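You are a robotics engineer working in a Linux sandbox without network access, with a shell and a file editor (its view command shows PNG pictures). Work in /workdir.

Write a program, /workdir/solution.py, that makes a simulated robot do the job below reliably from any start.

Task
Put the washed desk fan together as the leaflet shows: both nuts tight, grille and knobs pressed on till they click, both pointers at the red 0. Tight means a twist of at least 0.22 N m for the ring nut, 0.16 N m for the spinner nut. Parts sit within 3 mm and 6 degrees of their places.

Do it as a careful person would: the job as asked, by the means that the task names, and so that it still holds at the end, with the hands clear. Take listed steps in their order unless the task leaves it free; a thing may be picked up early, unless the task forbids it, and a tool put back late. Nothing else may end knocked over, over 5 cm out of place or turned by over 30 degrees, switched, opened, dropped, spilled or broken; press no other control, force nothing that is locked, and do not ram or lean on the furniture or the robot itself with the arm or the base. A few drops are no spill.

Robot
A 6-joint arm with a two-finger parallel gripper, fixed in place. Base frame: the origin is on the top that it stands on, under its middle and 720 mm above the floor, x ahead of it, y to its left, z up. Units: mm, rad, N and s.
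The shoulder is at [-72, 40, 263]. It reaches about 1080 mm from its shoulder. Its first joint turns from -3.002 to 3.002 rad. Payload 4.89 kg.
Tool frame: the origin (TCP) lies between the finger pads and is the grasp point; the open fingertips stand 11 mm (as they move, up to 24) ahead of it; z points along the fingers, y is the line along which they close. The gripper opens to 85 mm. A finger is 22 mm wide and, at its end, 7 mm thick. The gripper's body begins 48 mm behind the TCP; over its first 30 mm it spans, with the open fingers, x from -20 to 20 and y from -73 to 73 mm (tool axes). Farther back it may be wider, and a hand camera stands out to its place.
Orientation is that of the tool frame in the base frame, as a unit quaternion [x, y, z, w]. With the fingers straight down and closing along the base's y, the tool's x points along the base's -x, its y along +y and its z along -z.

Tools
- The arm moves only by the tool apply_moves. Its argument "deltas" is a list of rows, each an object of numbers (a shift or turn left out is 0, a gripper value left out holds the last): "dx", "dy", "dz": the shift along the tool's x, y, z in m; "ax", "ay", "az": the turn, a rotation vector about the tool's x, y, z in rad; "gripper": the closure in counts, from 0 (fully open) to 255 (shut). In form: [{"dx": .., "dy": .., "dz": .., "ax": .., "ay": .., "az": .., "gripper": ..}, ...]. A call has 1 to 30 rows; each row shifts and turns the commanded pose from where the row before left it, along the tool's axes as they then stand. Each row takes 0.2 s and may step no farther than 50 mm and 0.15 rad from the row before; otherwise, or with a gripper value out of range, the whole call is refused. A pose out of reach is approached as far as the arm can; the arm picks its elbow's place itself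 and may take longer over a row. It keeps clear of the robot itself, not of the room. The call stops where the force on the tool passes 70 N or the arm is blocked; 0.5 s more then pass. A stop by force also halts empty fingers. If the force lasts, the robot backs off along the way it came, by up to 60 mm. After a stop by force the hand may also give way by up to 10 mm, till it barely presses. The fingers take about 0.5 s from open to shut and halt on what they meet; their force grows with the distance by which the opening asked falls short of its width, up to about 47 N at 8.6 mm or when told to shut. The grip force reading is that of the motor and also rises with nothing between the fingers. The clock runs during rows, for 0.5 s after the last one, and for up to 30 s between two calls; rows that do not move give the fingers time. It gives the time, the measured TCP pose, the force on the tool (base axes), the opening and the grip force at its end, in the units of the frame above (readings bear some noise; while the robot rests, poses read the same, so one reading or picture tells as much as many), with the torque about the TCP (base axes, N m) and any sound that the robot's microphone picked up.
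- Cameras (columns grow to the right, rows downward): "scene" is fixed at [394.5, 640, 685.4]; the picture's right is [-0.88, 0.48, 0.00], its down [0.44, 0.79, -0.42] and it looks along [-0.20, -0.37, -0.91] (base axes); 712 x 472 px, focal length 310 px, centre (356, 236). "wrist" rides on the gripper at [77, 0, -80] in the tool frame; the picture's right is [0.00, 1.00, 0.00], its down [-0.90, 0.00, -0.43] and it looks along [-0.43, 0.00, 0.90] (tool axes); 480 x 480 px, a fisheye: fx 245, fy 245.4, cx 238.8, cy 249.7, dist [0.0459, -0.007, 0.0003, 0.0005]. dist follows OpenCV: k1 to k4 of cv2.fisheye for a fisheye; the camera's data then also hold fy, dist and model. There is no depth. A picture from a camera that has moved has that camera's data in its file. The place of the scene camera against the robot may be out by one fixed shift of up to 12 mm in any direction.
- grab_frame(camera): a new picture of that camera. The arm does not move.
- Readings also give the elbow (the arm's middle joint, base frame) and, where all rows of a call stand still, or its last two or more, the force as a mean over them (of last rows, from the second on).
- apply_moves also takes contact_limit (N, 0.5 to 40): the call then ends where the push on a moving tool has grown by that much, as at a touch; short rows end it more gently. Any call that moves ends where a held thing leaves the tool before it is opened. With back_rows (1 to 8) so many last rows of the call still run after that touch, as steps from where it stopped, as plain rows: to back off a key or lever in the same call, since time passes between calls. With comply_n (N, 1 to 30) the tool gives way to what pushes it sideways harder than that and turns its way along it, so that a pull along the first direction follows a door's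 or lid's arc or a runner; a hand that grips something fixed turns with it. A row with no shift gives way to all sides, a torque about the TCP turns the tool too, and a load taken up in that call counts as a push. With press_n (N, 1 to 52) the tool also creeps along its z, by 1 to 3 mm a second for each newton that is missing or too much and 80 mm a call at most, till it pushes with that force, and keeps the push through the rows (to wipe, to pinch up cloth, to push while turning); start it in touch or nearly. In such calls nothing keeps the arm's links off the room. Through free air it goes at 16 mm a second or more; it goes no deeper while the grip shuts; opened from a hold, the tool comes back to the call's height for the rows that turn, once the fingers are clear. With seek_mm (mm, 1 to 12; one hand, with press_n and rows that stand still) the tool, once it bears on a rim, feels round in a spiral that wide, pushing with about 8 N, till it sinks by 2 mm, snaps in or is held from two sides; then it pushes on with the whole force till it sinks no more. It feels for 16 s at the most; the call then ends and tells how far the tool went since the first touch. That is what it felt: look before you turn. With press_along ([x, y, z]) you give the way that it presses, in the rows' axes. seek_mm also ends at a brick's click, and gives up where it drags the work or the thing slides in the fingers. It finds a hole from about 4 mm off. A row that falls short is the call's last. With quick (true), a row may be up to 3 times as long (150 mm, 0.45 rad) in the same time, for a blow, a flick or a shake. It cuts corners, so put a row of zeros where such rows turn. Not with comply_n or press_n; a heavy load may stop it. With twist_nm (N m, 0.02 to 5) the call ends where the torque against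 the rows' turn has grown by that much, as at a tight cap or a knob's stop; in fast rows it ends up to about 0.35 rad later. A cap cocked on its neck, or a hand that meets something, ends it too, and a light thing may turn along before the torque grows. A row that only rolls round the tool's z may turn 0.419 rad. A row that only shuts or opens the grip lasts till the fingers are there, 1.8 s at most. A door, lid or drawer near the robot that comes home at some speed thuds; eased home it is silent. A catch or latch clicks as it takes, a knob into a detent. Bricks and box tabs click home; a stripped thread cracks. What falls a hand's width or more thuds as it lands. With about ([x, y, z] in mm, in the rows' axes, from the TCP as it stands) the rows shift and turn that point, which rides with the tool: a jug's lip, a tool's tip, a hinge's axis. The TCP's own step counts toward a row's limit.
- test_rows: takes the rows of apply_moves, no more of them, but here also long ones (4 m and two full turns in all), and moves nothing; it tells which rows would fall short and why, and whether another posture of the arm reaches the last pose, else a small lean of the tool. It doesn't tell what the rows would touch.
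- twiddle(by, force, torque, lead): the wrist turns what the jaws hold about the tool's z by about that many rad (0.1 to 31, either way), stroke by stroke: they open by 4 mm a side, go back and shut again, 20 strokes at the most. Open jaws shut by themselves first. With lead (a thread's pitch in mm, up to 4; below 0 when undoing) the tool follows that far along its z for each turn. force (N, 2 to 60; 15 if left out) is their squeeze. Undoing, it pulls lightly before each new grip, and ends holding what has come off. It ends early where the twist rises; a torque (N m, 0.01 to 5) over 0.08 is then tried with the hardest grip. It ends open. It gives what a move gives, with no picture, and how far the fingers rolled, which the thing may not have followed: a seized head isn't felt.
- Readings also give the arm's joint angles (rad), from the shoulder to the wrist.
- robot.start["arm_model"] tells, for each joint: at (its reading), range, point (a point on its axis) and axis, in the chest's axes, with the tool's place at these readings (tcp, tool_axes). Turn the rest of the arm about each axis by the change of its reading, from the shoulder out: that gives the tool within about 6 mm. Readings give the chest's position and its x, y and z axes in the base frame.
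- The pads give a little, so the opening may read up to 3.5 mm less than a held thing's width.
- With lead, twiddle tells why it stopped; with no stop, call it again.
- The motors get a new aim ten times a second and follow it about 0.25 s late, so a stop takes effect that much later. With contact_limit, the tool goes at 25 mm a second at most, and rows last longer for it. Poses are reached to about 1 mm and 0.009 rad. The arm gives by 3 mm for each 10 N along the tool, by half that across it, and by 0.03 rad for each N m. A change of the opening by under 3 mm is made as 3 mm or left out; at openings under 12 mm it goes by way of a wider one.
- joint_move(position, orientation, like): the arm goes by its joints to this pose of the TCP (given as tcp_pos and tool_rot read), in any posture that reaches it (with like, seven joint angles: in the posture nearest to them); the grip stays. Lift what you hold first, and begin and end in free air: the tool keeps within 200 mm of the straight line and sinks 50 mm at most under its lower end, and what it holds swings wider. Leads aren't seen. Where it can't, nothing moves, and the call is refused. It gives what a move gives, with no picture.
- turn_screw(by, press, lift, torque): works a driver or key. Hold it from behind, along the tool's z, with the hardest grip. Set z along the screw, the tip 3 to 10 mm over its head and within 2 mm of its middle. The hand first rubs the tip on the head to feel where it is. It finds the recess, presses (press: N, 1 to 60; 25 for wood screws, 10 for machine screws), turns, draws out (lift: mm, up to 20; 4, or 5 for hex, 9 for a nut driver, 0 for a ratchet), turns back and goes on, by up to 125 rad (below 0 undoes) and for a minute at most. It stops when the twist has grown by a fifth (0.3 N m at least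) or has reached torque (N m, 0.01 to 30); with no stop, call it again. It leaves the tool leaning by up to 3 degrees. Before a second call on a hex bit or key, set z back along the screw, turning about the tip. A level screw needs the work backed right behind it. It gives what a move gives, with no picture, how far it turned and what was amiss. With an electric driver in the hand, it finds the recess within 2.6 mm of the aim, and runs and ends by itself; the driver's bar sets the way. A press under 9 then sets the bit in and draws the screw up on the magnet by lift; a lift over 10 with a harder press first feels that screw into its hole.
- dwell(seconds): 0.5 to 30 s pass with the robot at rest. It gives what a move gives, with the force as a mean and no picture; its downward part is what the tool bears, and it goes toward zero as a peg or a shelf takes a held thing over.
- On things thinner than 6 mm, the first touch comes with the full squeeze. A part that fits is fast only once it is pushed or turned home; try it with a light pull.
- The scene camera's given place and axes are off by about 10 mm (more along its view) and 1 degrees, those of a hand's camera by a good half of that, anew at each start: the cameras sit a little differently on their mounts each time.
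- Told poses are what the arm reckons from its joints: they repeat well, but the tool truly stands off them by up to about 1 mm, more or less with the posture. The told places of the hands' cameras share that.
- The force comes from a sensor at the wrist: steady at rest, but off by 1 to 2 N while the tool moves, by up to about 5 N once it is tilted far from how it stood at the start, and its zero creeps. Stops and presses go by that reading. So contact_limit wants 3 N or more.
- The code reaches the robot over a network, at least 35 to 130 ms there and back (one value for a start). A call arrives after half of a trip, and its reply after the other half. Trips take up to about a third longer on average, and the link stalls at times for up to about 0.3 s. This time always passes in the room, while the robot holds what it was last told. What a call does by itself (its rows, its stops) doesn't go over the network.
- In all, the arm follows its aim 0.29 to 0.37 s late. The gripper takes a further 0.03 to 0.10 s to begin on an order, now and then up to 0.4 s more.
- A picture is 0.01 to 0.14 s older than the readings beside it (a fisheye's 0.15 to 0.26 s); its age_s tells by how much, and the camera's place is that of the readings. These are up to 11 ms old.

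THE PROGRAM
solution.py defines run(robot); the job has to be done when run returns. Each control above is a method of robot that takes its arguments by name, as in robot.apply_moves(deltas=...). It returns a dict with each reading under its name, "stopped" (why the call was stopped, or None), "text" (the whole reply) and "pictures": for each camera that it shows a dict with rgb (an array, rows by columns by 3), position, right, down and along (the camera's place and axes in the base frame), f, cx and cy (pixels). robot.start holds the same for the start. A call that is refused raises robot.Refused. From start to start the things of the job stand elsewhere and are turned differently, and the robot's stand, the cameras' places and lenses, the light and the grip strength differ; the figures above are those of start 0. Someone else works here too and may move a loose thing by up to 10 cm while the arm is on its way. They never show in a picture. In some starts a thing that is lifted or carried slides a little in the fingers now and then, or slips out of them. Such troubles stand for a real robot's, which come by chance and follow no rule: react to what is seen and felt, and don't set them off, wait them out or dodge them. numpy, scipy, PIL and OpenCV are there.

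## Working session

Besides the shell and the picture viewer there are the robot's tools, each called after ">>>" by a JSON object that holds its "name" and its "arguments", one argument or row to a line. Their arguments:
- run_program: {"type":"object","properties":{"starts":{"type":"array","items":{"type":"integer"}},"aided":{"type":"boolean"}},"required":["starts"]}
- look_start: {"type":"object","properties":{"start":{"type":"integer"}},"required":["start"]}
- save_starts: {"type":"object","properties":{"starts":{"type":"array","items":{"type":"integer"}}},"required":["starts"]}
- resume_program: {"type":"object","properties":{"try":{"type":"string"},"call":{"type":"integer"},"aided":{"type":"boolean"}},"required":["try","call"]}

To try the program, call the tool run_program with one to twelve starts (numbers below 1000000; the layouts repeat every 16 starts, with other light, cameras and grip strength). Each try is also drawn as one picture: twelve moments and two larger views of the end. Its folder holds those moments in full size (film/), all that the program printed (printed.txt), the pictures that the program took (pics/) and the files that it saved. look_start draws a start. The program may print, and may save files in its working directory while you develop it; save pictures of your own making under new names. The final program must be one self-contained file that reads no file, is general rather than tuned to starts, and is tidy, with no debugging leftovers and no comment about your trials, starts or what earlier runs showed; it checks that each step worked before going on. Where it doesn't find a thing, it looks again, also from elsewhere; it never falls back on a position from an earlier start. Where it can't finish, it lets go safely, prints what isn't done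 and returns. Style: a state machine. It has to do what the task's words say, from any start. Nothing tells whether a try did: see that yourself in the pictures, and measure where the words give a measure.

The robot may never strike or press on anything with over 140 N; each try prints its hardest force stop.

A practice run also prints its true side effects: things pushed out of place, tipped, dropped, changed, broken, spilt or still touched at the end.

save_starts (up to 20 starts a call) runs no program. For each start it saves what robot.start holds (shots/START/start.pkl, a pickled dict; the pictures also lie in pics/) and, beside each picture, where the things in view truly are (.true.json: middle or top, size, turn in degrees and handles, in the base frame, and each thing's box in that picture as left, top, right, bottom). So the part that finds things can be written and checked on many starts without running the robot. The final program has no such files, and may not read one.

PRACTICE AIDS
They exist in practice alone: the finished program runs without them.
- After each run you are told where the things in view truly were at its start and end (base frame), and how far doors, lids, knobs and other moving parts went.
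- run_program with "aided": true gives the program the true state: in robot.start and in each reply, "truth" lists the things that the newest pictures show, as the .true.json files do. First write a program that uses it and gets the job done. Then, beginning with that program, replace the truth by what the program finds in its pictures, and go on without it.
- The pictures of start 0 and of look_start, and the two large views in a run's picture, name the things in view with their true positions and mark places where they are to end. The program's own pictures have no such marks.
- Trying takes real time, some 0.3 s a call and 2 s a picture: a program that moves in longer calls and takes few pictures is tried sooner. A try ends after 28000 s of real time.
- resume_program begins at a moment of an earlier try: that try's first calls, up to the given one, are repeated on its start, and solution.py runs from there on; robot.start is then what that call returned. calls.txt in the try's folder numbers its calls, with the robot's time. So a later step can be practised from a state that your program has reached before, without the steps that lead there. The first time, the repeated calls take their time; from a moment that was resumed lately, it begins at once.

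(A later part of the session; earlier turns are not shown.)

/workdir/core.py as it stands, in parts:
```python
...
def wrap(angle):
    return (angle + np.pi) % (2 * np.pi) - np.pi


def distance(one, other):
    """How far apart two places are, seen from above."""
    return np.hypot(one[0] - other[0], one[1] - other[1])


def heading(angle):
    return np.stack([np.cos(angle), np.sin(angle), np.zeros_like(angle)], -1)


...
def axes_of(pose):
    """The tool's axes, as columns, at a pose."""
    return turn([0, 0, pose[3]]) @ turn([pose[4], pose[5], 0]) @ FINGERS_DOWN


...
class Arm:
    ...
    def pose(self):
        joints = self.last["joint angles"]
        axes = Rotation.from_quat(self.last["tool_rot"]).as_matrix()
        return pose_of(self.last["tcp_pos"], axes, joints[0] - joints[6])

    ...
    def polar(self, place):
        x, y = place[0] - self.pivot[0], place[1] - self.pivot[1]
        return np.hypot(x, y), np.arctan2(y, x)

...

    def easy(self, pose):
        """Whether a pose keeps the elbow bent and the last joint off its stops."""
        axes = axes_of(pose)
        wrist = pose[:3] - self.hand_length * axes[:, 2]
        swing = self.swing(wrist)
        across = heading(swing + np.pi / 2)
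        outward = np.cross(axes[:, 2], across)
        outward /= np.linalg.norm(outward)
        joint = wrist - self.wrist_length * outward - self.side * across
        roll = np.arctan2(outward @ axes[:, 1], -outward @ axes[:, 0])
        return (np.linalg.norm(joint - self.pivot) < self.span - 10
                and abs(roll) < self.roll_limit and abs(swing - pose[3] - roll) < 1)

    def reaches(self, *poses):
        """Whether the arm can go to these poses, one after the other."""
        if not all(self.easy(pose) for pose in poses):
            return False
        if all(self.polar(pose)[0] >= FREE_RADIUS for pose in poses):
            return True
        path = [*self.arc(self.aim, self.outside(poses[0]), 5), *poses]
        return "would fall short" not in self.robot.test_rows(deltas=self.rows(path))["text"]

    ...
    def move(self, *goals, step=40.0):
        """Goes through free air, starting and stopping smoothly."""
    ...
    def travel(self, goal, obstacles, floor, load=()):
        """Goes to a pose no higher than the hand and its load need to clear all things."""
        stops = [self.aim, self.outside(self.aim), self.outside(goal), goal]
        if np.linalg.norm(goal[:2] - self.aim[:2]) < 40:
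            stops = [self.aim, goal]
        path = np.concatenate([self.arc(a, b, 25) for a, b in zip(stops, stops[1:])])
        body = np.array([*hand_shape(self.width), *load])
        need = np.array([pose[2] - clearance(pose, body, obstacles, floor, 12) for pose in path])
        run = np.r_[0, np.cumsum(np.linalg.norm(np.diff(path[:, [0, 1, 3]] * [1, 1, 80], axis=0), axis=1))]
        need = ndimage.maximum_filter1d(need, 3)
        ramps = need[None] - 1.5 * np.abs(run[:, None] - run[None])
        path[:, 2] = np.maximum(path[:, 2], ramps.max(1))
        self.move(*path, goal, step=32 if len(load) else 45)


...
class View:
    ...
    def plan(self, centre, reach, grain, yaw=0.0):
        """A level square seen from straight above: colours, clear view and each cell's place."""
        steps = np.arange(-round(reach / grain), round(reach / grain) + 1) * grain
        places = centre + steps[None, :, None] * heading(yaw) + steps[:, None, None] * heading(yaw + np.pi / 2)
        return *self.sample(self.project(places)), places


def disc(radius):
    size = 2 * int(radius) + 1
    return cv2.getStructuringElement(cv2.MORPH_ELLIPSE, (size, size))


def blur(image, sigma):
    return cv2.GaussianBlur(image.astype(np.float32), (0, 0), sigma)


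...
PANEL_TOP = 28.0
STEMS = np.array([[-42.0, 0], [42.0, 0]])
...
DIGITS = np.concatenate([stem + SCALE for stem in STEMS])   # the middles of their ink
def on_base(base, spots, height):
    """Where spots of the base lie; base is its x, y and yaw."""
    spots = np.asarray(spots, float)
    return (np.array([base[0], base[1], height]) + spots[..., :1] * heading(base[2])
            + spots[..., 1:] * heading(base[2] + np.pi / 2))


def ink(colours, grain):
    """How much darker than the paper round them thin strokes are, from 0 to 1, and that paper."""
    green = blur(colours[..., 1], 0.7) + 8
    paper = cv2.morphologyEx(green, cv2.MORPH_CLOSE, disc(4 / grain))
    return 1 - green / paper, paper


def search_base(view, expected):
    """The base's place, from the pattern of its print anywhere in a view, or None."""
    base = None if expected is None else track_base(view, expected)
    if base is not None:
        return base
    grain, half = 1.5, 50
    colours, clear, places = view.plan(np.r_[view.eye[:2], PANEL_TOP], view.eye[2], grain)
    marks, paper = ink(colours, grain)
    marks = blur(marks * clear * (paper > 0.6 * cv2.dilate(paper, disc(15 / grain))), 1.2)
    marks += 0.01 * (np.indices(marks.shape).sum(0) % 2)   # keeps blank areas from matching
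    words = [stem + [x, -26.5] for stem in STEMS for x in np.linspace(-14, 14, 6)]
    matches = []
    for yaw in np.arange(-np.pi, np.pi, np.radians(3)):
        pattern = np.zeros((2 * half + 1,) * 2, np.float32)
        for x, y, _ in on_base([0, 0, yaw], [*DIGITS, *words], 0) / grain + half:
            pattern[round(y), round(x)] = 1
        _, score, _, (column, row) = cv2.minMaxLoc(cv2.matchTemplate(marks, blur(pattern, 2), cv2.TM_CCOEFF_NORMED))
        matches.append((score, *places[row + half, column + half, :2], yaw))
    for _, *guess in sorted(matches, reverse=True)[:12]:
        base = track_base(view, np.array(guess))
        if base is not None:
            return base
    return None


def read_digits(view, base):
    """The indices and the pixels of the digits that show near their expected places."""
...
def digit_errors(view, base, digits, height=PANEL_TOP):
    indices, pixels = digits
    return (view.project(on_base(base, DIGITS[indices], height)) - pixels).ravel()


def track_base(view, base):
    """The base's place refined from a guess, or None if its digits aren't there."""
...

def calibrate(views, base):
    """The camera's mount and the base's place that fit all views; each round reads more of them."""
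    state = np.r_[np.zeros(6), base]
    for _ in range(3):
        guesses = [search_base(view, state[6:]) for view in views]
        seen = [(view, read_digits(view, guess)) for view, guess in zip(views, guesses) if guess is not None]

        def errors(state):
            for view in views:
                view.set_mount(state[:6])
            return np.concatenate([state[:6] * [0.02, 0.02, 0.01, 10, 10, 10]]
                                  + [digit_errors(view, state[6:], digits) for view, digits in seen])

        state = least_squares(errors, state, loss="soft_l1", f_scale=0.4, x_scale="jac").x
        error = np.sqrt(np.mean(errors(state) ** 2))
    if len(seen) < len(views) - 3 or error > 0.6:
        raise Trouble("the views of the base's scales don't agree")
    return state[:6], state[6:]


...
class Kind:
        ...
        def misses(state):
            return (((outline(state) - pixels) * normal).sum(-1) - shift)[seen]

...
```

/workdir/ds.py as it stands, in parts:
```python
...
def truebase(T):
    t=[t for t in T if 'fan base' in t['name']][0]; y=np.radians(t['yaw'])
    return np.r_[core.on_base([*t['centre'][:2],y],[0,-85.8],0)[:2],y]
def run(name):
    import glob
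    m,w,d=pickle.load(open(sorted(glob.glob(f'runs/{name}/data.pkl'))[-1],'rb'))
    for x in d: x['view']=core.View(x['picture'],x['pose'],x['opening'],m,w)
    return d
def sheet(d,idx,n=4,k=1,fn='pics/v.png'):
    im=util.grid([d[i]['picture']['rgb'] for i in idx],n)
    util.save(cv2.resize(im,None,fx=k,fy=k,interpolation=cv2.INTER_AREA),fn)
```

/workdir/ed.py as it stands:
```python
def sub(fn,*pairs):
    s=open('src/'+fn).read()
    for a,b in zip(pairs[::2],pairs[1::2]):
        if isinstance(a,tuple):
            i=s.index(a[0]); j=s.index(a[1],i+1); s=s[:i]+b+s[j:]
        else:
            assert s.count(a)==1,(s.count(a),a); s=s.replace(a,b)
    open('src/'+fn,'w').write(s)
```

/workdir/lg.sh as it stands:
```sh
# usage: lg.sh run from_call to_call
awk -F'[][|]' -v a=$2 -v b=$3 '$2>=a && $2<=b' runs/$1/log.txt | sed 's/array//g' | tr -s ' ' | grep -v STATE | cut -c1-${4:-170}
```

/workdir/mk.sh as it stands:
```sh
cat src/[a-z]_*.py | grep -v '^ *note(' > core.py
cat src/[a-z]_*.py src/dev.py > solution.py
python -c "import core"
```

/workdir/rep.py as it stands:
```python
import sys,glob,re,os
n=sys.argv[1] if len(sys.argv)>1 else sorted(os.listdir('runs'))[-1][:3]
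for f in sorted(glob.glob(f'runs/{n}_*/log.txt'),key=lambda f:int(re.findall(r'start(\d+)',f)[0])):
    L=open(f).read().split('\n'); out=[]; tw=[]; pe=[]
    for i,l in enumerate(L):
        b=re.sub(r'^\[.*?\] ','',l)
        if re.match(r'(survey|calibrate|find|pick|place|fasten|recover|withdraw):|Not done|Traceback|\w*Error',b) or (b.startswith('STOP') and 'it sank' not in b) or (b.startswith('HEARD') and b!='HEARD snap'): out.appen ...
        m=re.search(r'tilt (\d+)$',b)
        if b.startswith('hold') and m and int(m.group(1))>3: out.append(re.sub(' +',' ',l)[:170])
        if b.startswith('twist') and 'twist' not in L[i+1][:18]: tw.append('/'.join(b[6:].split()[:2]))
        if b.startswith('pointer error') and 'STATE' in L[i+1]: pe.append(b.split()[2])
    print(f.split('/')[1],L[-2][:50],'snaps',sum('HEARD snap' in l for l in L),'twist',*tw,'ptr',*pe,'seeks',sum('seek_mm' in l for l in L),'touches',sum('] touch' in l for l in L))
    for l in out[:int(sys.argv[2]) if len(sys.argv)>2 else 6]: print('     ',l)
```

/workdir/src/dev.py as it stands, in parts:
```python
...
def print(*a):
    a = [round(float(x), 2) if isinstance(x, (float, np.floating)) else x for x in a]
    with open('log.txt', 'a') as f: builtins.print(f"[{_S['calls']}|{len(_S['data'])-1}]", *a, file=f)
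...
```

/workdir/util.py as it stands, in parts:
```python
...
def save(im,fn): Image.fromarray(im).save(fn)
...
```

```bash
cd /workdir && python rep.py 023 12; for s in 3 0 6; do echo == $s; grep -E 'twist|screw|shaft' runs/023_start$s/log.txt | sed 's/array//g' | tr -s ' ' | cut -c1-170; done
```

```text
023_start0 [437|80] The fan is put together. snaps 3 twist 0.39/False 0.35/-0.52 0.26/-0.18 0.52/-0.29 0.71/-0.21 0.23/-0.17 0.5/-0.04 0.15/-0.04 0.62/-0.12 0.78/-0.81 0.71/-0.85 0.86/-1.29 -0.23/False 0.8/-0.29 0.94/-0.97 0.34/-3.06 -0.02/False 0.29/-0.19 ptr 1.83 0.46 seeks 2 touches 7
023_start1 [397|79] The fan is put together. snaps 3 twist 0.06/False 0.49/-0.31 0.57/-0.13 0.67/-0.18 0.78/-0.4 0.76/-1.06 0.67/-1.13 0.73/-2.22 -0.01/False 0.27/-0.06 0.28/0.09 ptr 1.02 -0.34 seeks 1 touches 7
      [66|19] pick: the knob is no longer where it was
023_start3 [411|74] The fan is put together. snaps 3 twist 0.28/False 0.61/-0.19 0.11/-0.11 0.53/-1.75 -0.01/False 0.21/0.08 0.3/-0.05 0.43/-0.0 ptr -0.03 1.87 seeks 1 touches 7
023_start4 [384|74] The fan is put together. snaps 3 twist 0.29/False 0.64/-0.17 0.57/-0.15 0.57/-1.03 0.66/-1.72 -0.04/False 0.3/-0.11 0.26/0.14 0.27/0.08 ptr -0.14 -2.02 seeks 1 touches 7
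      [26|10] pick: a pose is out of reach
023_start6 [433|85] The fan is put together. snaps 3 twist -0.26/False 0.67/-0.36 0.69/-0.68 0.65/-1.03 0.73/-1.21 0.97/-1.33 0.03/False 0.27/-0.31 0.25/0.41 0.53/0.02 ptr 0.09 1.32 seeks 1 touches 7
      [138|30] place: the fan is no longer where it was
      [155|36] pick: the rear guard is no longer where it was
023_start9 [383|75] The fan is put together. snaps 3 twist -0.49/False 0.65/0.01 1.05/-0.34 1.09/-1.58 0.11/False 0.15/-0.09 0.24/0.09 0.49/0.13 ptr -0.02 -1.61 seeks 1 touches 7
      [337|66] pick: the front grille is no longer where it was
== 3
[177|37] screw [471.7 234.6 146.2 0.23 0. 0. ] None 12.57
[179|38] shaft [471.67 234.82 0. ] T[472. 234. 120.] yaw 178.0 tilt 0 T[475. 268. 0.] yaw 175.0 tilt 0
[180|38] screw [470.5 234.2 145.4 0.24 0. 0.01] None 12.57
[182|39] shaft [469.82 234.56 0. ] T[470. 234. 118.] yaw 179.0 tilt 0 T[473. 267. 0.] yaw 174.0 tilt 0
[183|39] screw [467.3 233.8 142.7 0.25 0.01 0. ] None 12.57
[185|40] shaft [468.05 234.01 0. ] T[468. 233. 115.] yaw 179.0 tilt 0 T[472. 267. 0.] yaw 174.0 tilt 0
[186|40] screw [467.8 233.2 142.9 0.05 -0. 0. ] the twist at the wrist rose to the torque asked for 0.14
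[188|41] shaft [467.1 233.47 0. ] T[467. 233. 115.] yaw 167.0 tilt 0 T[471. 266. 0.] yaw 174.0 tilt 0
[192|42] twist 0.28 False T[467. 233. 115.] yaw 167.0 tilt 0 T[471. 266. 0.] yaw 174.0 tilt 0
[194|43] twist 0.61 -0.19 T[467. 233. 115.] yaw 165.0 tilt 0 T[471. 266. 0.] yaw 174.0 tilt 0
[202|44] twist 0.11 -0.11 T[468. 234. 115.] yaw 164.0 tilt 0 T[471. 267. 0.] yaw 174.0 tilt 0
[210|45] twist 0.53 -1.75 T[467. 233. 115.] yaw 161.0 tilt 0 T[471. 266. 0.] yaw 172.0 tilt 0
[214|46] shaft [466.75 233.66 0. ] T[467. 233. 115.] yaw 160.0 tilt 0 T[471. 266. 0.] yaw 172.0 tilt 0
[294|61] screw [466.3 233. 200.7 0.24 -0.01 -0. ] None 12.57
[296|62] shaft [466.42 233.13 0. ] T[466. 233. 173.] yaw 180.0 tilt 0 T[471. 266. 0.] yaw 172.0 tilt 0
[297|62] screw [466. 232.6 198.7 0.24 0.01 0.02] None 12.57
[299|63] shaft [466.38 232.69 0. ] T[466. 233. 171.] yaw 179.0 tilt 0 T[471. 266. 0.] yaw 172.0 tilt 0
[300|63] screw [465.9 232.3 196.7 0.42 0.01 -0. ] the twist at the wrist rose to the torque asked for 12.06
[302|64] shaft [465.78 232.48 0. ] T[466. 232. 168.] yaw -173.0 tilt 0 T[470. 265. 0.] yaw 172.0 tilt 0
[306|65] twist -0.01 False T[466. 232. 168.] yaw -173.0 tilt 0 T[470. 265. 0.] yaw 172.0 tilt 0
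[308|66] twist 0.21 0.08 T[466. 232. 168.] yaw -176.0 tilt 0 T[470. 265. 0.] yaw 172.0 tilt 0
[316|67] twist 0.3 -0.05 T[466. 232. 168.] yaw -178.0 tilt 0 T[470. 265. 0.] yaw 172.0 tilt 0
[324|68] twist 0.43 -0.0 T[466. 232. 168.] yaw -179.0 tilt 0 T[470. 265. 0.] yaw 172.0 tilt 0
[334|69] shaft [466.18 232.74 0. ] T[466. 232. 168.] yaw -179.0 tilt 0 T[470. 265. 0.] yaw 172.0 tilt 0
== 0
[163|36] screw [474.3 326.9 146.6 0.42 0. -0.01] None 12.57
[165|37] shaft [474.81 326.83 0. ] T[474. 327. 120.] yaw 114.0 tilt 0 T[474. 360. 0.] yaw 180.0 tilt 0
[166|37] screw [473.9 326.9 144.2 0.43 0. 0. ] None 12.57
[168|38] shaft [474.24 326.39 0. ] T[474. 327. 117.] yaw 115.0 tilt 0 T[474. 360. 0.] yaw 180.0 tilt 0
[169|38] screw [472.4 325.6 142.6 0.43 0.01 0. ] None 12.57
[171|39] shaft [472.96 325.81 0. ] T[472. 326. 115.] yaw 115.0 tilt 0 T[473. 359. 0.] yaw 179.0 tilt 0
[172|39] screw [472.5 325.8 142.6 0.33 -0. 0.01] the twist at the wrist rose to the torque asked for 0.0
[174|40] shaft [472.82 325.59 0. ] T[472. 326. 115.] yaw 108.0 tilt 0 T[473. 359. 0.] yaw 179.0 tilt 0
[178|41] twist 0.39 False T[472. 326. 115.] yaw 108.0 tilt 0 T[472. 359. 0.] yaw 179.0 tilt 0
[180|42] twist 0.35 -0.52 T[472. 326. 115.] yaw 106.0 tilt 0 T[472. 359. 0.] yaw 179.0 tilt 0
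[188|43] twist 0.26 -0.18 T[472. 325. 115.] yaw 104.0 tilt 0 T[473. 359. 0.] yaw 179.0 tilt 0
[196|44] twist 0.52 -0.29 T[472. 325. 115.] yaw 102.0 tilt 0 T[473. 359. 0.] yaw 179.0 tilt 0
[204|45] twist 0.71 -0.21 T[472. 325. 115.] yaw 100.0 tilt 0 T[473. 359. 0.] yaw 179.0 tilt 0
[212|46] twist 0.23 -0.17 T[472. 325. 115.] yaw 100.0 tilt 0 T[473. 359. 0.] yaw 179.0 tilt 0
[220|47] twist 0.5 -0.04 T[473. 325. 115.] yaw 100.0 tilt 0 T[473. 359. 0.] yaw 179.0 tilt 0
[228|48] twist 0.15 -0.04 T[473. 325. 115.] yaw 101.0 tilt 0 T[473. 359. 0.] yaw 179.0 tilt 0
[236|49] twist 0.62 -0.12 T[473. 325. 115.] yaw 101.0 tilt 0 T[473. 359. 0.] yaw 179.0 tilt 0
[244|50] twist 0.78 -0.81 T[473. 325. 115.] yaw 99.0 tilt 0 T[473. 359. 0.] yaw 179.0 tilt 0
[252|51] twist 0.71 -0.85 T[472. 326. 115.] yaw 97.0 tilt 0 T[473. 359. 0.] yaw 178.0 tilt 0
[260|52] twist 0.86 -1.29 T[472. 326. 115.] yaw 94.0 tilt 0 T[474. 359. 0.] yaw 177.0 tilt 0
[268|52] screw [472.6 324.8 142.5 -0.26 0. 0. ] the twist at the wrist rose to the torque asked for 0.0
[270|53] shaft [473.04 324.78 0. ] T[472. 325. 115.] yaw 89.0 tilt 0 T[475. 358. 0.] yaw 176.0 tilt 0
[274|54] twist -0.23 False T[472. 325. 115.] yaw 89.0 tilt 0 T[475. 358. 0.] yaw 175.0 tilt 0
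[276|55] twist 0.8 -0.29 T[472. 325. 115.] yaw 89.0 tilt 0 T[475. 358. 0.] yaw 175.0 tilt 0
[284|56] twist 0.94 -0.97 T[472. 325. 115.] yaw 88.0 tilt 0 T[475. 358. 0.] yaw 175.0 tilt 0
[292|57] twist 0.34 -3.06 T[471. 325. 115.] yaw 85.0 tilt 0 T[476. 358. 0.] yaw 172.0 tilt 0
[296|58] shaft [472.19 324.58 0. ] T[471. 325. 115.] yaw 85.0 tilt 0 T[476. 358. 0.] yaw 172.0 tilt 0
[366|68] screw [471.6 324. 201.6 0.41 0.02 0.01] None 12.57
[368|69] shaft [472.1 323.93 0. ] T[471. 324. 173.] yaw 100.0 tilt 0 T[476. 358. 0.] yaw 172.0 tilt 0
[369|69] screw [471.2 324.1 198.9 0.4 0.01 0.01] None 12.57
[371|70] shaft [471.87 323.9 0. ] T[471. 324. 171.] yaw 99.0 tilt 0 T[476. 357. 0.] yaw 172.0 tilt 0
[372|70] screw [470.8 323.7 196.8 0.4 0.01 -0.01] None 12.57
[374|71] shaft [471.6 323.48 0. ] T[471. 324. 168.] yaw 99.0 tilt 0 T[476. 357. 0.] yaw 171.0 tilt 0
[375|71] screw [471.3 324.2 197.9 0.12 -0.01 -0. ] the twist at the wrist rose to the torque asked for 0.16
[377|72] shaft [471.35 323.66 0. ] T[471. 324. 168.] yaw 80.0 tilt 0 T[476. 357. 0.] yaw 171.0 tilt 0
[381|73] twist -0.02 False T[471. 324. 168.] yaw 80.0 tilt 0 T[476. 357. 0.] yaw 171.0 tilt 0
[383|74] twist 0.29 -0.19 T[471. 324. 168.] yaw 78.0 tilt 0 T[476. 357. 0.] yaw 171.0 tilt 0
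[393|75] shaft [471.77 323.16 0. ] T[471. 324. 168.] yaw 78.0 tilt 0 T[476. 357. 0.] yaw 171.0 tilt 0
== 6
[228|51] screw [473.7 304.5 146.5 0.38 0. 0. ] None 12.57
[230|52] shaft [472.8 303.55 0. ] T[473. 304. 120.] yaw -173.0 tilt 0 T[469. 337. 0.] yaw -172.0 tilt 0
[231|52] screw [472.2 304.1 145.8 0.38 -0.01 -0.01] None 12.57
[233|53] shaft [471.4 302.89 0. ] T[472. 304. 117.] yaw -173.0 tilt 0 T[468. 337. 0.] yaw -173.0 tilt 0
[234|53] screw [470.6 302.9 143.3 0.39 0.01 -0.01] None 12.57
[236|54] shaft [470.34 302.08 0. ] T[471. 303. 115.] yaw -173.0 tilt 0 T[467. 336. 0.] yaw -173.0 tilt 0
[237|54] screw [469.9 302.5 143.2 0.22 -0. -0. ] the twist at the wrist rose to the torque asked for 0.14
[239|55] shaft [469.88 301.61 0. ] T[470. 302. 115.] yaw 176.0 tilt 0 T[467. 336. 0.] yaw -173.0 tilt 0
[243|56] twist -0.26 False T[470. 302. 115.] yaw 176.0 tilt 0 T[466. 336. 0.] yaw -173.0 tilt 0
[245|57] twist 0.67 -0.36 T[470. 302. 115.] yaw 176.0 tilt 0 T[467. 336. 0.] yaw -173.0 tilt 0
[253|58] twist 0.69 -0.68 T[471. 302. 115.] yaw 173.0 tilt 0 T[467. 335. 0.] yaw -174.0 tilt 0
[261|59] twist 0.65 -1.03 T[470. 301. 115.] yaw 171.0 tilt 0 T[467. 335. 0.] yaw -175.0 tilt 0
[269|60] twist 0.73 -1.21 T[470. 301. 115.] yaw 168.0 tilt 0 T[468. 335. 0.] yaw -176.0 tilt 0
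[277|61] twist 0.97 -1.33 T[470. 301. 115.] yaw 166.0 tilt 0 T[468. 335. 0.] yaw -177.0 tilt 0
[281|62] shaft [469.83 300.37 0. ] T[470. 301. 115.] yaw 166.0 tilt 0 T[468. 335. 0.] yaw -177.0 tilt 0
[350|72] screw [469.8 300.6 201.4 0.37 0.01 -0.01] None 12.57
[352|73] shaft [469.24 300.05 0. ] T[470. 301. 173.] yaw 140.0 tilt 0 T[468. 334. 0.] yaw -177.0 tilt 0
[353|73] screw [469.7 300.4 198.4 0.37 0.01 -0. ] None 12.57
[355|74] shaft [469.46 299.68 0. ] T[470. 300. 171.] yaw 141.0 tilt 0 T[468. 334. 0.] yaw -177.0 tilt 0
[356|74] screw [470.1 300.3 195.9 0.5 0.01 0. ] the twist at the wrist rose to the torque asked for 12.06
[358|75] shaft [469.43 299.43 0. ] T[470. 300. 168.] yaw 146.0 tilt 0 T[468. 334. 0.] yaw -177.0 tilt 0
[362|76] twist 0.03 False T[470. 300. 168.] yaw 146.0 tilt 0 T[468. 334. 0.] yaw -177.0 tilt 0
[364|77] twist 0.27 -0.31 T[470. 300. 168.] yaw 143.0 tilt 0 T[468. 334. 0.] yaw -177.0 tilt 0
[372|78] twist 0.25 0.41 T[470. 300. 168.] yaw 141.0 tilt 0 T[468. 334. 0.] yaw -177.0 tilt 0
[380|79] twist 0.53 0.02 T[470. 300. 168.] yaw 140.0 tilt 0 T[468. 334. 0.] yaw -177.0 tilt 0
[390|80] shaft [469.48 299.23 0. ] T[470. 300. 168.] yaw 140.0 tilt 0 T[468. 334. 0.] yaw -177.0 tilt 0
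```

```bash
cd /workdir && sh lg.sh 023_start4 18 60 200; sed -n 20,30p runs/023_start4/calls.txt | cut -c1-260; echo; sh lg.sh 023_start6 125 185 200
```

```text
[22|9] views 10 0.2
[22|9] views 10 0.2
[22|9] views 10 0.2
[22|9] cal [1.9 5.26 1.75 9.21 0.91 1.23] [455.32 445.66 -3.16] [199.49 194.23 182.86] [497.31 444.7 0. ]
[22|9] {'front grille': [([141.24, 267.66, 3.82])], 'rear guard': [([797.83, 276.46, 3.85])], 'rotor': [([263.63, 416.03, 4. ])], 'ring nut': [([672.83, 369.79, 3.96])], 'spinner nut': [([ 64.35, 414.
[25|10] clutter [ 0. 8. 14. 15. 16. 17. 17. 17. 14. 12. 12. 15. 16. 14. 14. 13. 12. 2.]
[26|10] pick: a pose is out of reach
[30|11] in place [] [497.03 444.51 29. ] T[842. 438. 4.] yaw 64.0 tilt 0
[39|15] clutter [ 0. 6. 6. 7. 9. 11. 11. 9. 2. 0. 6. 10. 10. 9. 8. 7. 5. 2.]
[41|16] foot [898.08 421.18 4.67] 0.59 3.14 0.1 T[898. 421. 4.] yaw 154.0 tilt 0
[46|16] gripped [ 0.06 -0.68 -0.21 0.01 0.01 -0. ] 27.6 [-1.06 -0.85 29.06]
[51|18] hold [497.75 443.06 53.66] [0.04 0.94 0.31] [-0. 0.] 0.72 target [497.3 444.98] T[497. 443. 53.] yaw 171.0 tilt 0
[53|19] hold [497.57 445.19 47.36] [ 0.04 -0.11 0.21] [0. 0.] 0.69 target [497.3 444.98] T[497. 445. 47.] yaw 171.0 tilt 0
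[57|19] touch [497.47 445.18 29.66] [0.4, 0.1, 1.5]
20 38.1 s grab_frame
21 40.3 s apply_moves
22 40.4 s grab_frame
23 51.0 s apply_moves
24 51.2 s grab_frame
25 54.0 s apply_moves
26 58.2 s apply_moves
27 60.0 s apply_moves
28 61.9 s apply_moves
29 65.5 s apply_moves
30 65.6 s grab_frame

[125|27] in place [([416.48, 418.51, 28.89])] [416.61 418.23 29. ] T[417. 418. 28.] yaw -174.0 tilt 0
[125|27] pointer error 1.32 base yaw -172.01
[130|29] foot [810.03 271.78 3.88] 0.92 -0.52 0.0 T[810. 272. 4.] yaw -175.0 tilt 0
[135|29] gripped [ 0.47 0.81 -0.28 -0. -0. -0. ] 2.4 [ 0.22 -85.8 48.76]
[138|30] place: the fan is no longer where it was
[144|31] in place [] [474.89 305.23 111.5 ] T[810. 275. 4.] yaw -176.0 tilt 0
[155|36] pick: the rear guard is no longer where it was
[159|37] in place [] [475.69 304.92 111.5 ] T[730. 266. 4.] yaw -176.0 tilt 0
[170|42] foot [730.56 266.42 3.72] 0.89 -0.52 0.0 T[730. 266. 4.] yaw -176.0 tilt 0
[175|42] gripped [ 0.14 -0.14 0.68 -0.01 -0.01 -0. ] 2.4 [ -0.2 -84.69 49.93]
[178|43] hold [475.18 307.73 193.07] [0.58 0.62 0.88] [-0. 0.] 0.85 target [475.2 304.89] T[475. 308. 193.] yaw -158.0 tilt 0
[180|44] hold [475.18 305.58 192.79] [ 0.11 0.03 -0.52] [-0. 0.] 0.85 target [475.82 305.19] T[475. 306. 193.] yaw -158.0 tilt 0
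[182|45] hold [476.69 305.49 136.74] [-0.22 -0.23 0.49] [ 0.01 -0. ] 0.83 target [475.82 305.19] T[477. 306. 137.] yaw -158.0 tilt 0
```

```bash
cd /workdir && python - <<'E'
import ds,core,numpy as np
d=ds.run('023_start6'); ds.sheet(d,[30,43],2)
for i in (30,43):
    x=d[i]; print(x['pose'],x['base'],core.read_digits(x['view'],x['base'])[0], ds.truebase(x['truth']))
    dg=core.read_digits(x['view'],x['base']); print(core.digit_errors(x['view'],x['base'],dg))
d=ds.run('023_start4')
for i in (10,11,15,16): print(d[i]['pose'],d[i]['tag'],[ (t['centre']) for t in d[i]['truth'] if 'knob' in t['name']])
E
ls runs/023_start4; cat runs/023_start4/printed.txt | head
```

```text
[492.7  390.9  238.8   -0.21  -0.01  -0.  ] [458.2  424.07  -3.  ] [0, 1, 2, 3, 4, 5, 6, 7] [458.06 422.97  -3.  ]
[-0.13  0.05 -0.14 -0.28 -0.   -0.57  0.88 -0.48 -1.8   0.54  0.03 -0.35 -0.26 -0.59  0.52 -0.5 ]
[493.   390.6  242.7   -0.21  -0.01  -0.  ] [458.73 424.55  -3.  ] [0, 1, 2, 3, 4, 5, 6, 7] [458.06 422.97  -3.  ]
[ 0.13  0.37  0.54 -0.03  0.87 -0.35  1.58 -0.49 -0.46  0.21  0.55 -0.1   0.45 -0.35  1.02 -0.33]
[896.9  343.6  111.8   -1.57  -0.01  -0.  ] run run find look_from [[898.0, 421.0, 14.0], [842.0, 438.0, 14.0]]
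[477.9  479.4  136.2    0.53  -0.     0.  ] run run recover look_from [[898.0, 421.0, 14.0], [842.0, 438.0, 14.0]]
[831.   460.4  113.3    2.62   0.     0.01] run run find look_from [[898.0, 421.0, 14.0], [842.0, 438.0, 14.0]]
[895.4  420.7   61.2    3.14  -0.     0.1 ] <module> run run pick [[898.0, 421.0, 14.0], [842.0, 438.0, 14.0]]
calls.txt
data.pkl
film
film.png
log.txt
pics
printed.txt
solution.py
```

View /workdir/pics/v.png

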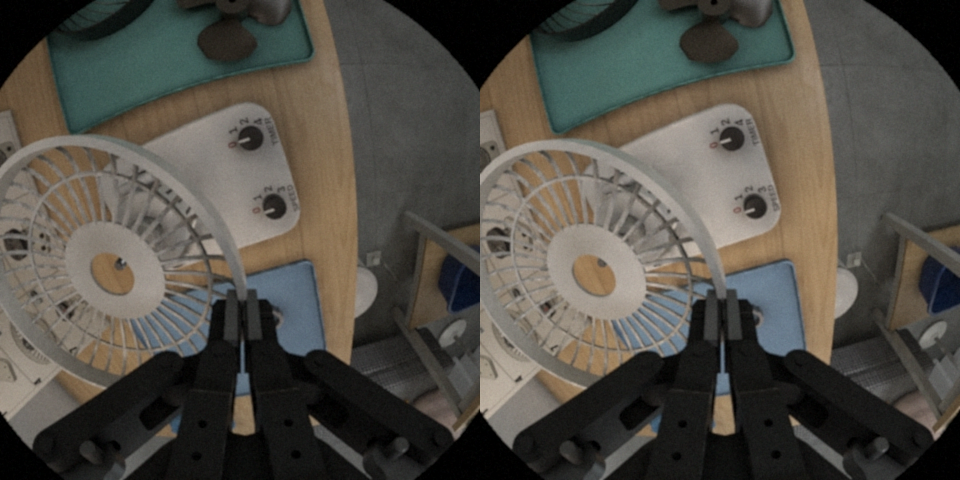

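```bash
cd /workdir && cat > t9.py <<'E'
import ds,core,numpy as np,glob,sys
from core import *
log=[]
def track(view, base):
    for _ in range(2):
        digits = read_digits(view, base)
        if len(digits[0]) < 6:
            return None
        base = least_squares(lambda guess: digit_errors(view, guess, digits), base, loss="soft_l1", f_scale=0.2).x
    loose = least_squares(lambda guess: digit_errors(view, guess, digits, guess[3]), np.r_[base, PANEL_TOP], loss="soft_l1", f_scale=0.2)
    e=np.sort(np.linalg.norm(loose.fun.reshape(-1,2),axis=1))
    log.append((base,np.sqrt(np.mean(loose.fun**2)),e[5],len(e),loose.x[3]))
    return None
core.track_base=track
T=[];F=[]
for r in sorted(glob.glob('runs/023_*')):
    d=ds.run(r[5:])
    for i,x in enumerate(d):
        if x['step']>2 or not any('fan base' in t['name'] for t in x['truth']): continue
        if not any(k in x['tag'] for k in ('survey','look_at_place','recover')) and not (x['step']==2 and 'line_up' in x['tag'] and x['pose'][2]>220): continue
        if x['step']==2 and 'look_at_place' in x['tag'] and 0: continue
        tb=ds.truebase(x['truth']); log.clear(); search_base(x['view'],None)
        got=False
        for b,rms,e5,n,h in log:
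            ok=distance(b,tb)<4 and abs(wrap(b[2]-tb[2]))<0.05
            if ok and not got: T.append((rms,e5,n,h,r[9:],i,x['tag'][-25:])); got=True
            if not ok: F.append((rms,e5,n,h,r[9:],i,distance(b,tb),np.degrees(wrap(b[2]-tb[2]))))
        if not got: print('miss',r,i,x['tag'])
print(len(T),len(F))
for t in sorted(T,key=lambda t:-t[1])[:10]: print(np.array(t[:4]),t[4:])
print()
for t in sorted(F,key=lambda t:t[1])[:10]: print(np.array(t[:4]),t[4:6],np.array(t[6:]))
E
python t9.py
```

```text
miss runs/023_start0 2 run run survey look_from
miss runs/023_start0 31 run fasten look_at_place look_from
miss runs/023_start1 2 run run survey look_from
miss runs/023_start1 23 run run survey look_from
miss runs/023_start3 32 run fasten look_at_place look_from
miss runs/023_start4 0 run run survey look_from
miss runs/023_start4 2 run run survey look_from
miss runs/023_start4 12 run run survey look_from
miss runs/023_start4 13 run run survey look_from
miss runs/023_start4 14 run run survey look_from
miss runs/023_start4 37 run fasten look_at_place look_from
miss runs/023_start6 0 run run survey look_from
miss runs/023_start6 2 run run survey look_from
miss runs/023_start6 34 run run survey look_from
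miss runs/023_start6 40 run run survey look_from
miss runs/023_start9 0 run run survey look_from
miss runs/023_start9 2 run run survey look_from
60 33
[ 0.39  0.68  8.   26.55] ('start6', 43, 'run run place line_up')
[ 0.63  0.66  8.   26.12] ('start6', 31, 'run run recover look_from')
[ 0.58  0.63  8.   26.96] ('start6', 30, 'run run place line_up')
[ 0.3   0.6   8.   26.51] ('start6', 38, 'run run survey look_from')
[ 0.3   0.47  8.   27.03] ('start3', 30, 'run run place line_up')
[ 0.34  0.42  8.   26.93] ('start6', 44, 'run run place line_up')
[ 0.21  0.42  8.   28.15] ('start6', 1, 'run run survey look_from')
[ 0.33  0.42  8.   26.97] ('start1', 37, 'n look_at_place look_from')
[ 0.32  0.4   8.   26.62] ('start6', 46, 'n look_at_place look_from')
[ 0.3   0.39  8.   25.42] ('start6', 32, 'run run survey look_from')

[ 0.9   1.85  6.   38.25] ('start6', 37) [291.85  78.35]
[ 1.06  1.96  7.   37.74] ('start6', 31) [297.2   66.92]
[ 0.9   2.12  6.   27.7 ] ('start0', 29) [ 3.17 -6.22]
[ 1.48  2.17  8.   17.82] ('start9', 29) [ 3.21 -7.03]
[ 1.65  2.2   7.   26.62] ('start0', 29) [ 3.27 -6.4 ]
[ 0.97  2.3   6.   27.37] ('start0', 28) [ 3.49 -6.14]
[ 1.45  2.68  7.   20.09] ('start4', 34) [ 4.29 -7.05]
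[ 1.21  2.78  7.   40.91] ('start6', 31) [297.18  65.91]
[ 1.71  3.04  7.   26.29] ('start1', 20) [83.1   4.62]
[ 1.11  3.05  6.   37.9 ] ('start4', 37) [309.24  81.97]
```

```bash
cd /workdir && python - <<'E'
from ed import sub
sub('d_base.py',('    loose = least_squares(','\n\n\ndef calibrate'),'''    misses = least_squares(lambda guess: digit_errors(view, guess, digits, guess[3]), np.r_[base, PANEL_TOP],
                           loss="soft_l1", f_scale=0.2).fun
    return base if np.sum(np.hypot(misses[::2], misses[1::2]) < 1.1) >= 6 else None''')
sub('b_arm.py',('    def easy(self, pose):','    def reaches('),'''    def posture(self, pose):
        """How much too far a pose is for a bent elbow, and whether the last joint is off its stops."""
        axes = axes_of(pose)
        wrist = pose[:3] - self.hand_length * axes[:, 2]
        swing = self.swing(wrist)
        across = heading(swing + np.pi / 2)
        outward = np.cross(axes[:, 2], across)
        outward /= np.linalg.norm(outward)
        joint = wrist - self.wrist_length * outward - self.side * across
        roll = np.arctan2(outward @ axes[:, 1], -outward @ axes[:, 0])
        return (np.linalg.norm(joint - self.pivot) - self.span + 10,
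                abs(roll) < self.roll_limit and abs(swing - pose[3] - roll) < 1)

    def easy(self, pose):
        stretch, free = self.posture(pose)
        return stretch < 0 and free

''',
'''        self.move(*path, goal, step=32''','''        for pose in path[1:-1]:
            pose[:3] -= max(0, self.posture(pose)[0]) * heading(self.polar(pose)[1])
        self.move(*path, goal, step=32''')
E
sh mk.sh; python - <<'E'
import ds,core,numpy as np
from core import *
d=ds.run('023_start4'); ds.sheet(d,[1,13,37],3)
for i in (1,13,37):
    x=d[i]; print(x['pose'],search_base(x['view'],None),track_base(x['view'],x['base'] if x['base'] is not None else ds.truebase(x['truth'])))
E
```

```text
[459.6  399.6  310.2    1.57   0.    -0.  ] [455.75 445.79   3.12] [455.75 445.79   3.12]
[460.2  400.7  309.7    1.58   0.    -0.  ] None [455.39 445.52  -3.17]
[477.6  398.3  249.8   -0.52  -0.     0.  ] None [455.78 446.04  -3.17]
```

View /workdir/pics/v.png

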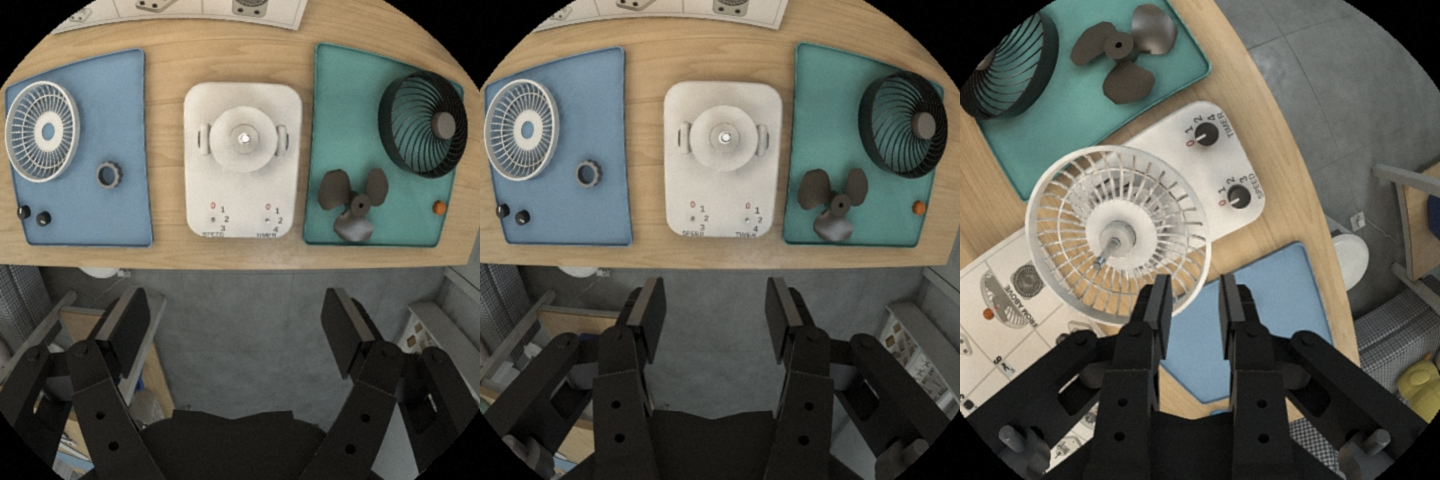

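```bash
cd /workdir && cat > t10.py <<'E'
import ds,core,numpy as np,util
from core import *
d=ds.run('023_start4'); ims=[]
for i in (1,13,37):
    x=d[i]; view=x['view']; tb=ds.truebase(x['truth'])
    grain, half = 1.5, 50
    colours, clear, places = view.plan(np.r_[view.eye[:2], PANEL_TOP], view.eye[2], grain)
    marks, paper = ink(colours, grain)
    marks = blur(marks * clear * (paper > 0.6 * cv2.dilate(paper, disc(15 / grain))), 1.2)
    marks += 0.01 * (np.indices(marks.shape).sum(0) % 2)   # keeps blank areas from matching
    words = [stem + [x, -26.5] for stem in STEMS for x in np.linspace(-14, 14, 6)]
    matches = []
    for yaw in np.arange(-np.pi, np.pi, np.radians(3)):
        pattern = np.zeros((2 * half + 1,) * 2, np.float32)
        for x, y, _ in on_base([0, 0, yaw], [*DIGITS, *words], 0) / grain + half:
            pattern[round(y), round(x)] = 1
        _, score, _, (column, row) = cv2.minMaxLoc(cv2.matchTemplate(marks, blur(pattern, 2), cv2.TM_CCOEFF_NORMED))
        matches.append((score, *places[row + half, column + half, :2], yaw))
    print(tb); print(np.array(sorted(matches,reverse=True)[:6]))
    r,c=np.unravel_index(np.argmin(np.linalg.norm(places[...,:2]-tb[:2],axis=-1)),marks.shape)
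    ims.append(cv2.resize(np.repeat(np.clip(marks[r-70:r+70,c-70:c+70,None]*700,0,255),3,2).astype(np.uint8),None,fx=3,fy=3))
util.save(np.hstack(ims),'pics/v.png')
E
python t10.py
```

```text
[454.5  445.79   3.12]
[[  0.59 261.48 513.5   -0.  ]
 [  0.58 261.48 459.5   -3.14]
 [  0.58 456.48 444.5    3.09]
 [  0.52 262.98 513.5   -0.05]
 [  0.51 621.48 269.    -1.57]
 [  0.5  676.98 405.5   -1.73]]
[454.5  445.79   3.12]
[[  0.58 676.45 461.79  -3.14]
 [  0.58 262.45 512.79  -0.  ]
 [  0.55 263.95 512.79  -0.05]
 [  0.54 676.45 463.29   3.09]
 [  0.5  620.95 268.29  -1.57]
 [  0.49 343.45 140.79   2.93]]
[454.5  445.79   3.12]
[[  0.53 672.72 466.91  -3.14]
 [  0.51 194.22 270.41  -1.62]
 [  0.5  197.22 273.41  -1.57]
 [  0.5  672.72 520.91  -0.  ]
 [  0.49 192.72 276.41  -1.68]
 [  0.48 672.72 466.91   3.09]]
```

View /workdir/pics/v.png

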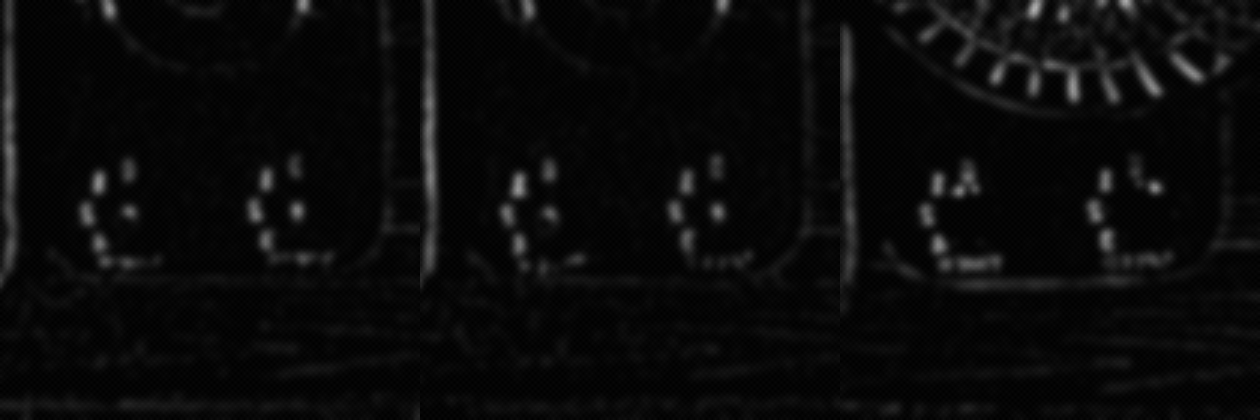

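```bash
cd /workdir && cat > t10.py <<'E'
import ds,core,numpy as np,util,glob
from core import *
def scores(view,tb,var):
    grain, half = 1.5, 48
    colours, clear, places = view.plan(np.r_[view.eye[:2], PANEL_TOP], view.eye[2], grain)
    marks, paper = ink(colours, grain)
    marks = blur(marks * clear * (paper > 0.6 * cv2.dilate(paper, disc(15 / grain))), 1.2)
    if var>=2:
        xx,yy,xy=(cv2.Sobel(marks,-1,*o) for o in ((2,0),(0,2),(1,1)))
        marks=np.maximum(-(xx+yy)/2-np.hypot((xx-yy)/2,xy),0)
        if var==3: marks=marks/(marks+0.1)
        marks=blur(marks,1)*3
    marks += 0.01 * (np.indices(marks.shape).sum(0) % 2)
    words = [stem + [x, -26.5] for stem in STEMS for x in np.linspace(-14, 14, 6)] if var==0 else []
    near=np.linalg.norm(places[half:-half,half:-half,:2]-tb[:2],axis=-1)
    t=f=-1
    for yaw in np.arange(-np.pi, np.pi, np.radians(3)):
        pattern = np.zeros((2 * half + 1,) * 2, np.float32)
        for x, y, _ in on_base([0, 0, yaw], [*DIGITS, *words], 0) / grain + half:
            pattern[round(y), round(x)] = 1
        m=cv2.matchTemplate(marks, blur(pattern, 2), cv2.TM_CCOEFF_NORMED)
        if abs(wrap(yaw-tb[2]))<0.04 and (near<4).any(): t=max(t,m[near<4].max())
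        f=max(f,m[(near>10)|(abs(wrap(yaw-tb[2]))>0.2)].max())
    return t,f
R=[]
for r in sorted(glob.glob('runs/023_*')):
    d=ds.run(r[5:])
    for i,x in enumerate(d):
        if x['step']>2 or not any('fan base' in t['name'] for t in x['truth']): continue
        if not any(k in x['tag'] for k in ('survey','look_at_place','recover')) and not (x['step']==2 and 'line_up' in x['tag'] and x['pose'][2]>220): continue
        tb=ds.truebase(x['truth'])
        if distance(x['view'].eye,tb)>200: continue
        R.append([np.subtract(*scores(x['view'],tb,v)) for v in range(4)])
R=np.array(R); print(len(R)); print(np.sort(R,0)[:8]); print(np.median(R,0))
E
python t10.py
```

```text
57
[[-0.12  0.01  0.02  0.06]
 [-0.11  0.03  0.06  0.08]
 [-0.11  0.08  0.09  0.11]
 [-0.09  0.08  0.11  0.13]
 [-0.09  0.11  0.12  0.13]
 [-0.08  0.12  0.13  0.13]
 [-0.07  0.13  0.13  0.14]
 [-0.06  0.14  0.13  0.15]]
[0.11 0.25 0.18 0.21]
```

```bash
cd /workdir && python - <<'E'
from ed import sub
sub('d_base.py',('    grain, half = 1.5, 50','    for _, *guess in sorted'),'''    grain, half = 1.5, 48
    colours, clear, places = view.plan(np.r_[view.eye[:2], PANEL_TOP], view.eye[2], grain)
    marks, paper = ink(colours, grain)
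    marks = blur(marks * clear * (paper > 0.6 * cv2.dilate(paper, disc(15 / grain))), 1.2)
    xx, yy, xy = (cv2.Sobel(marks, -1, *order) for order in ((2, 0), (0, 2), (1, 1)))
    dots = np.maximum(-(xx + yy) / 2 - np.hypot((xx - yy) / 2, xy), 0)
    dots = blur(dots / (dots + 0.1), 1)
    dots += 0.003 * (np.indices(dots.shape).sum(0) % 2)   # keeps blank areas from matching
    matches = []
    for yaw in np.arange(-np.pi, np.pi, np.radians(3)):
        pattern = np.zeros((2 * half + 1,) * 2, np.float32)
        for x, y, _ in on_base([0, 0, yaw], DIGITS, 0) / grain + half:
            pattern[round(y), round(x)] = 1
        _, score, _, (column, row) = cv2.minMaxLoc(cv2.matchTemplate(dots, blur(pattern, 2), cv2.TM_CCOEFF_NORMED))
        matches.append((score, *places[row + half, column + half, :2], yaw))
''','from the pattern of its print anywhere','from the pattern of its digits anywhere')
E
sh mk.sh; python - <<'E'
import ds,core,numpy as np,time
from core import *
d=ds.run('023_start4')
for i in (1,13,37):
    t=time.time(); x=d[i]; print(search_base(x['view'],None),time.time()-t)
E
```

```text
[455.75 445.79  -3.16] 0.5782227516174316
[455.39 445.52  -3.17] 0.5568151473999023
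[455.78 446.04  -3.17] 0.256117582321167
```

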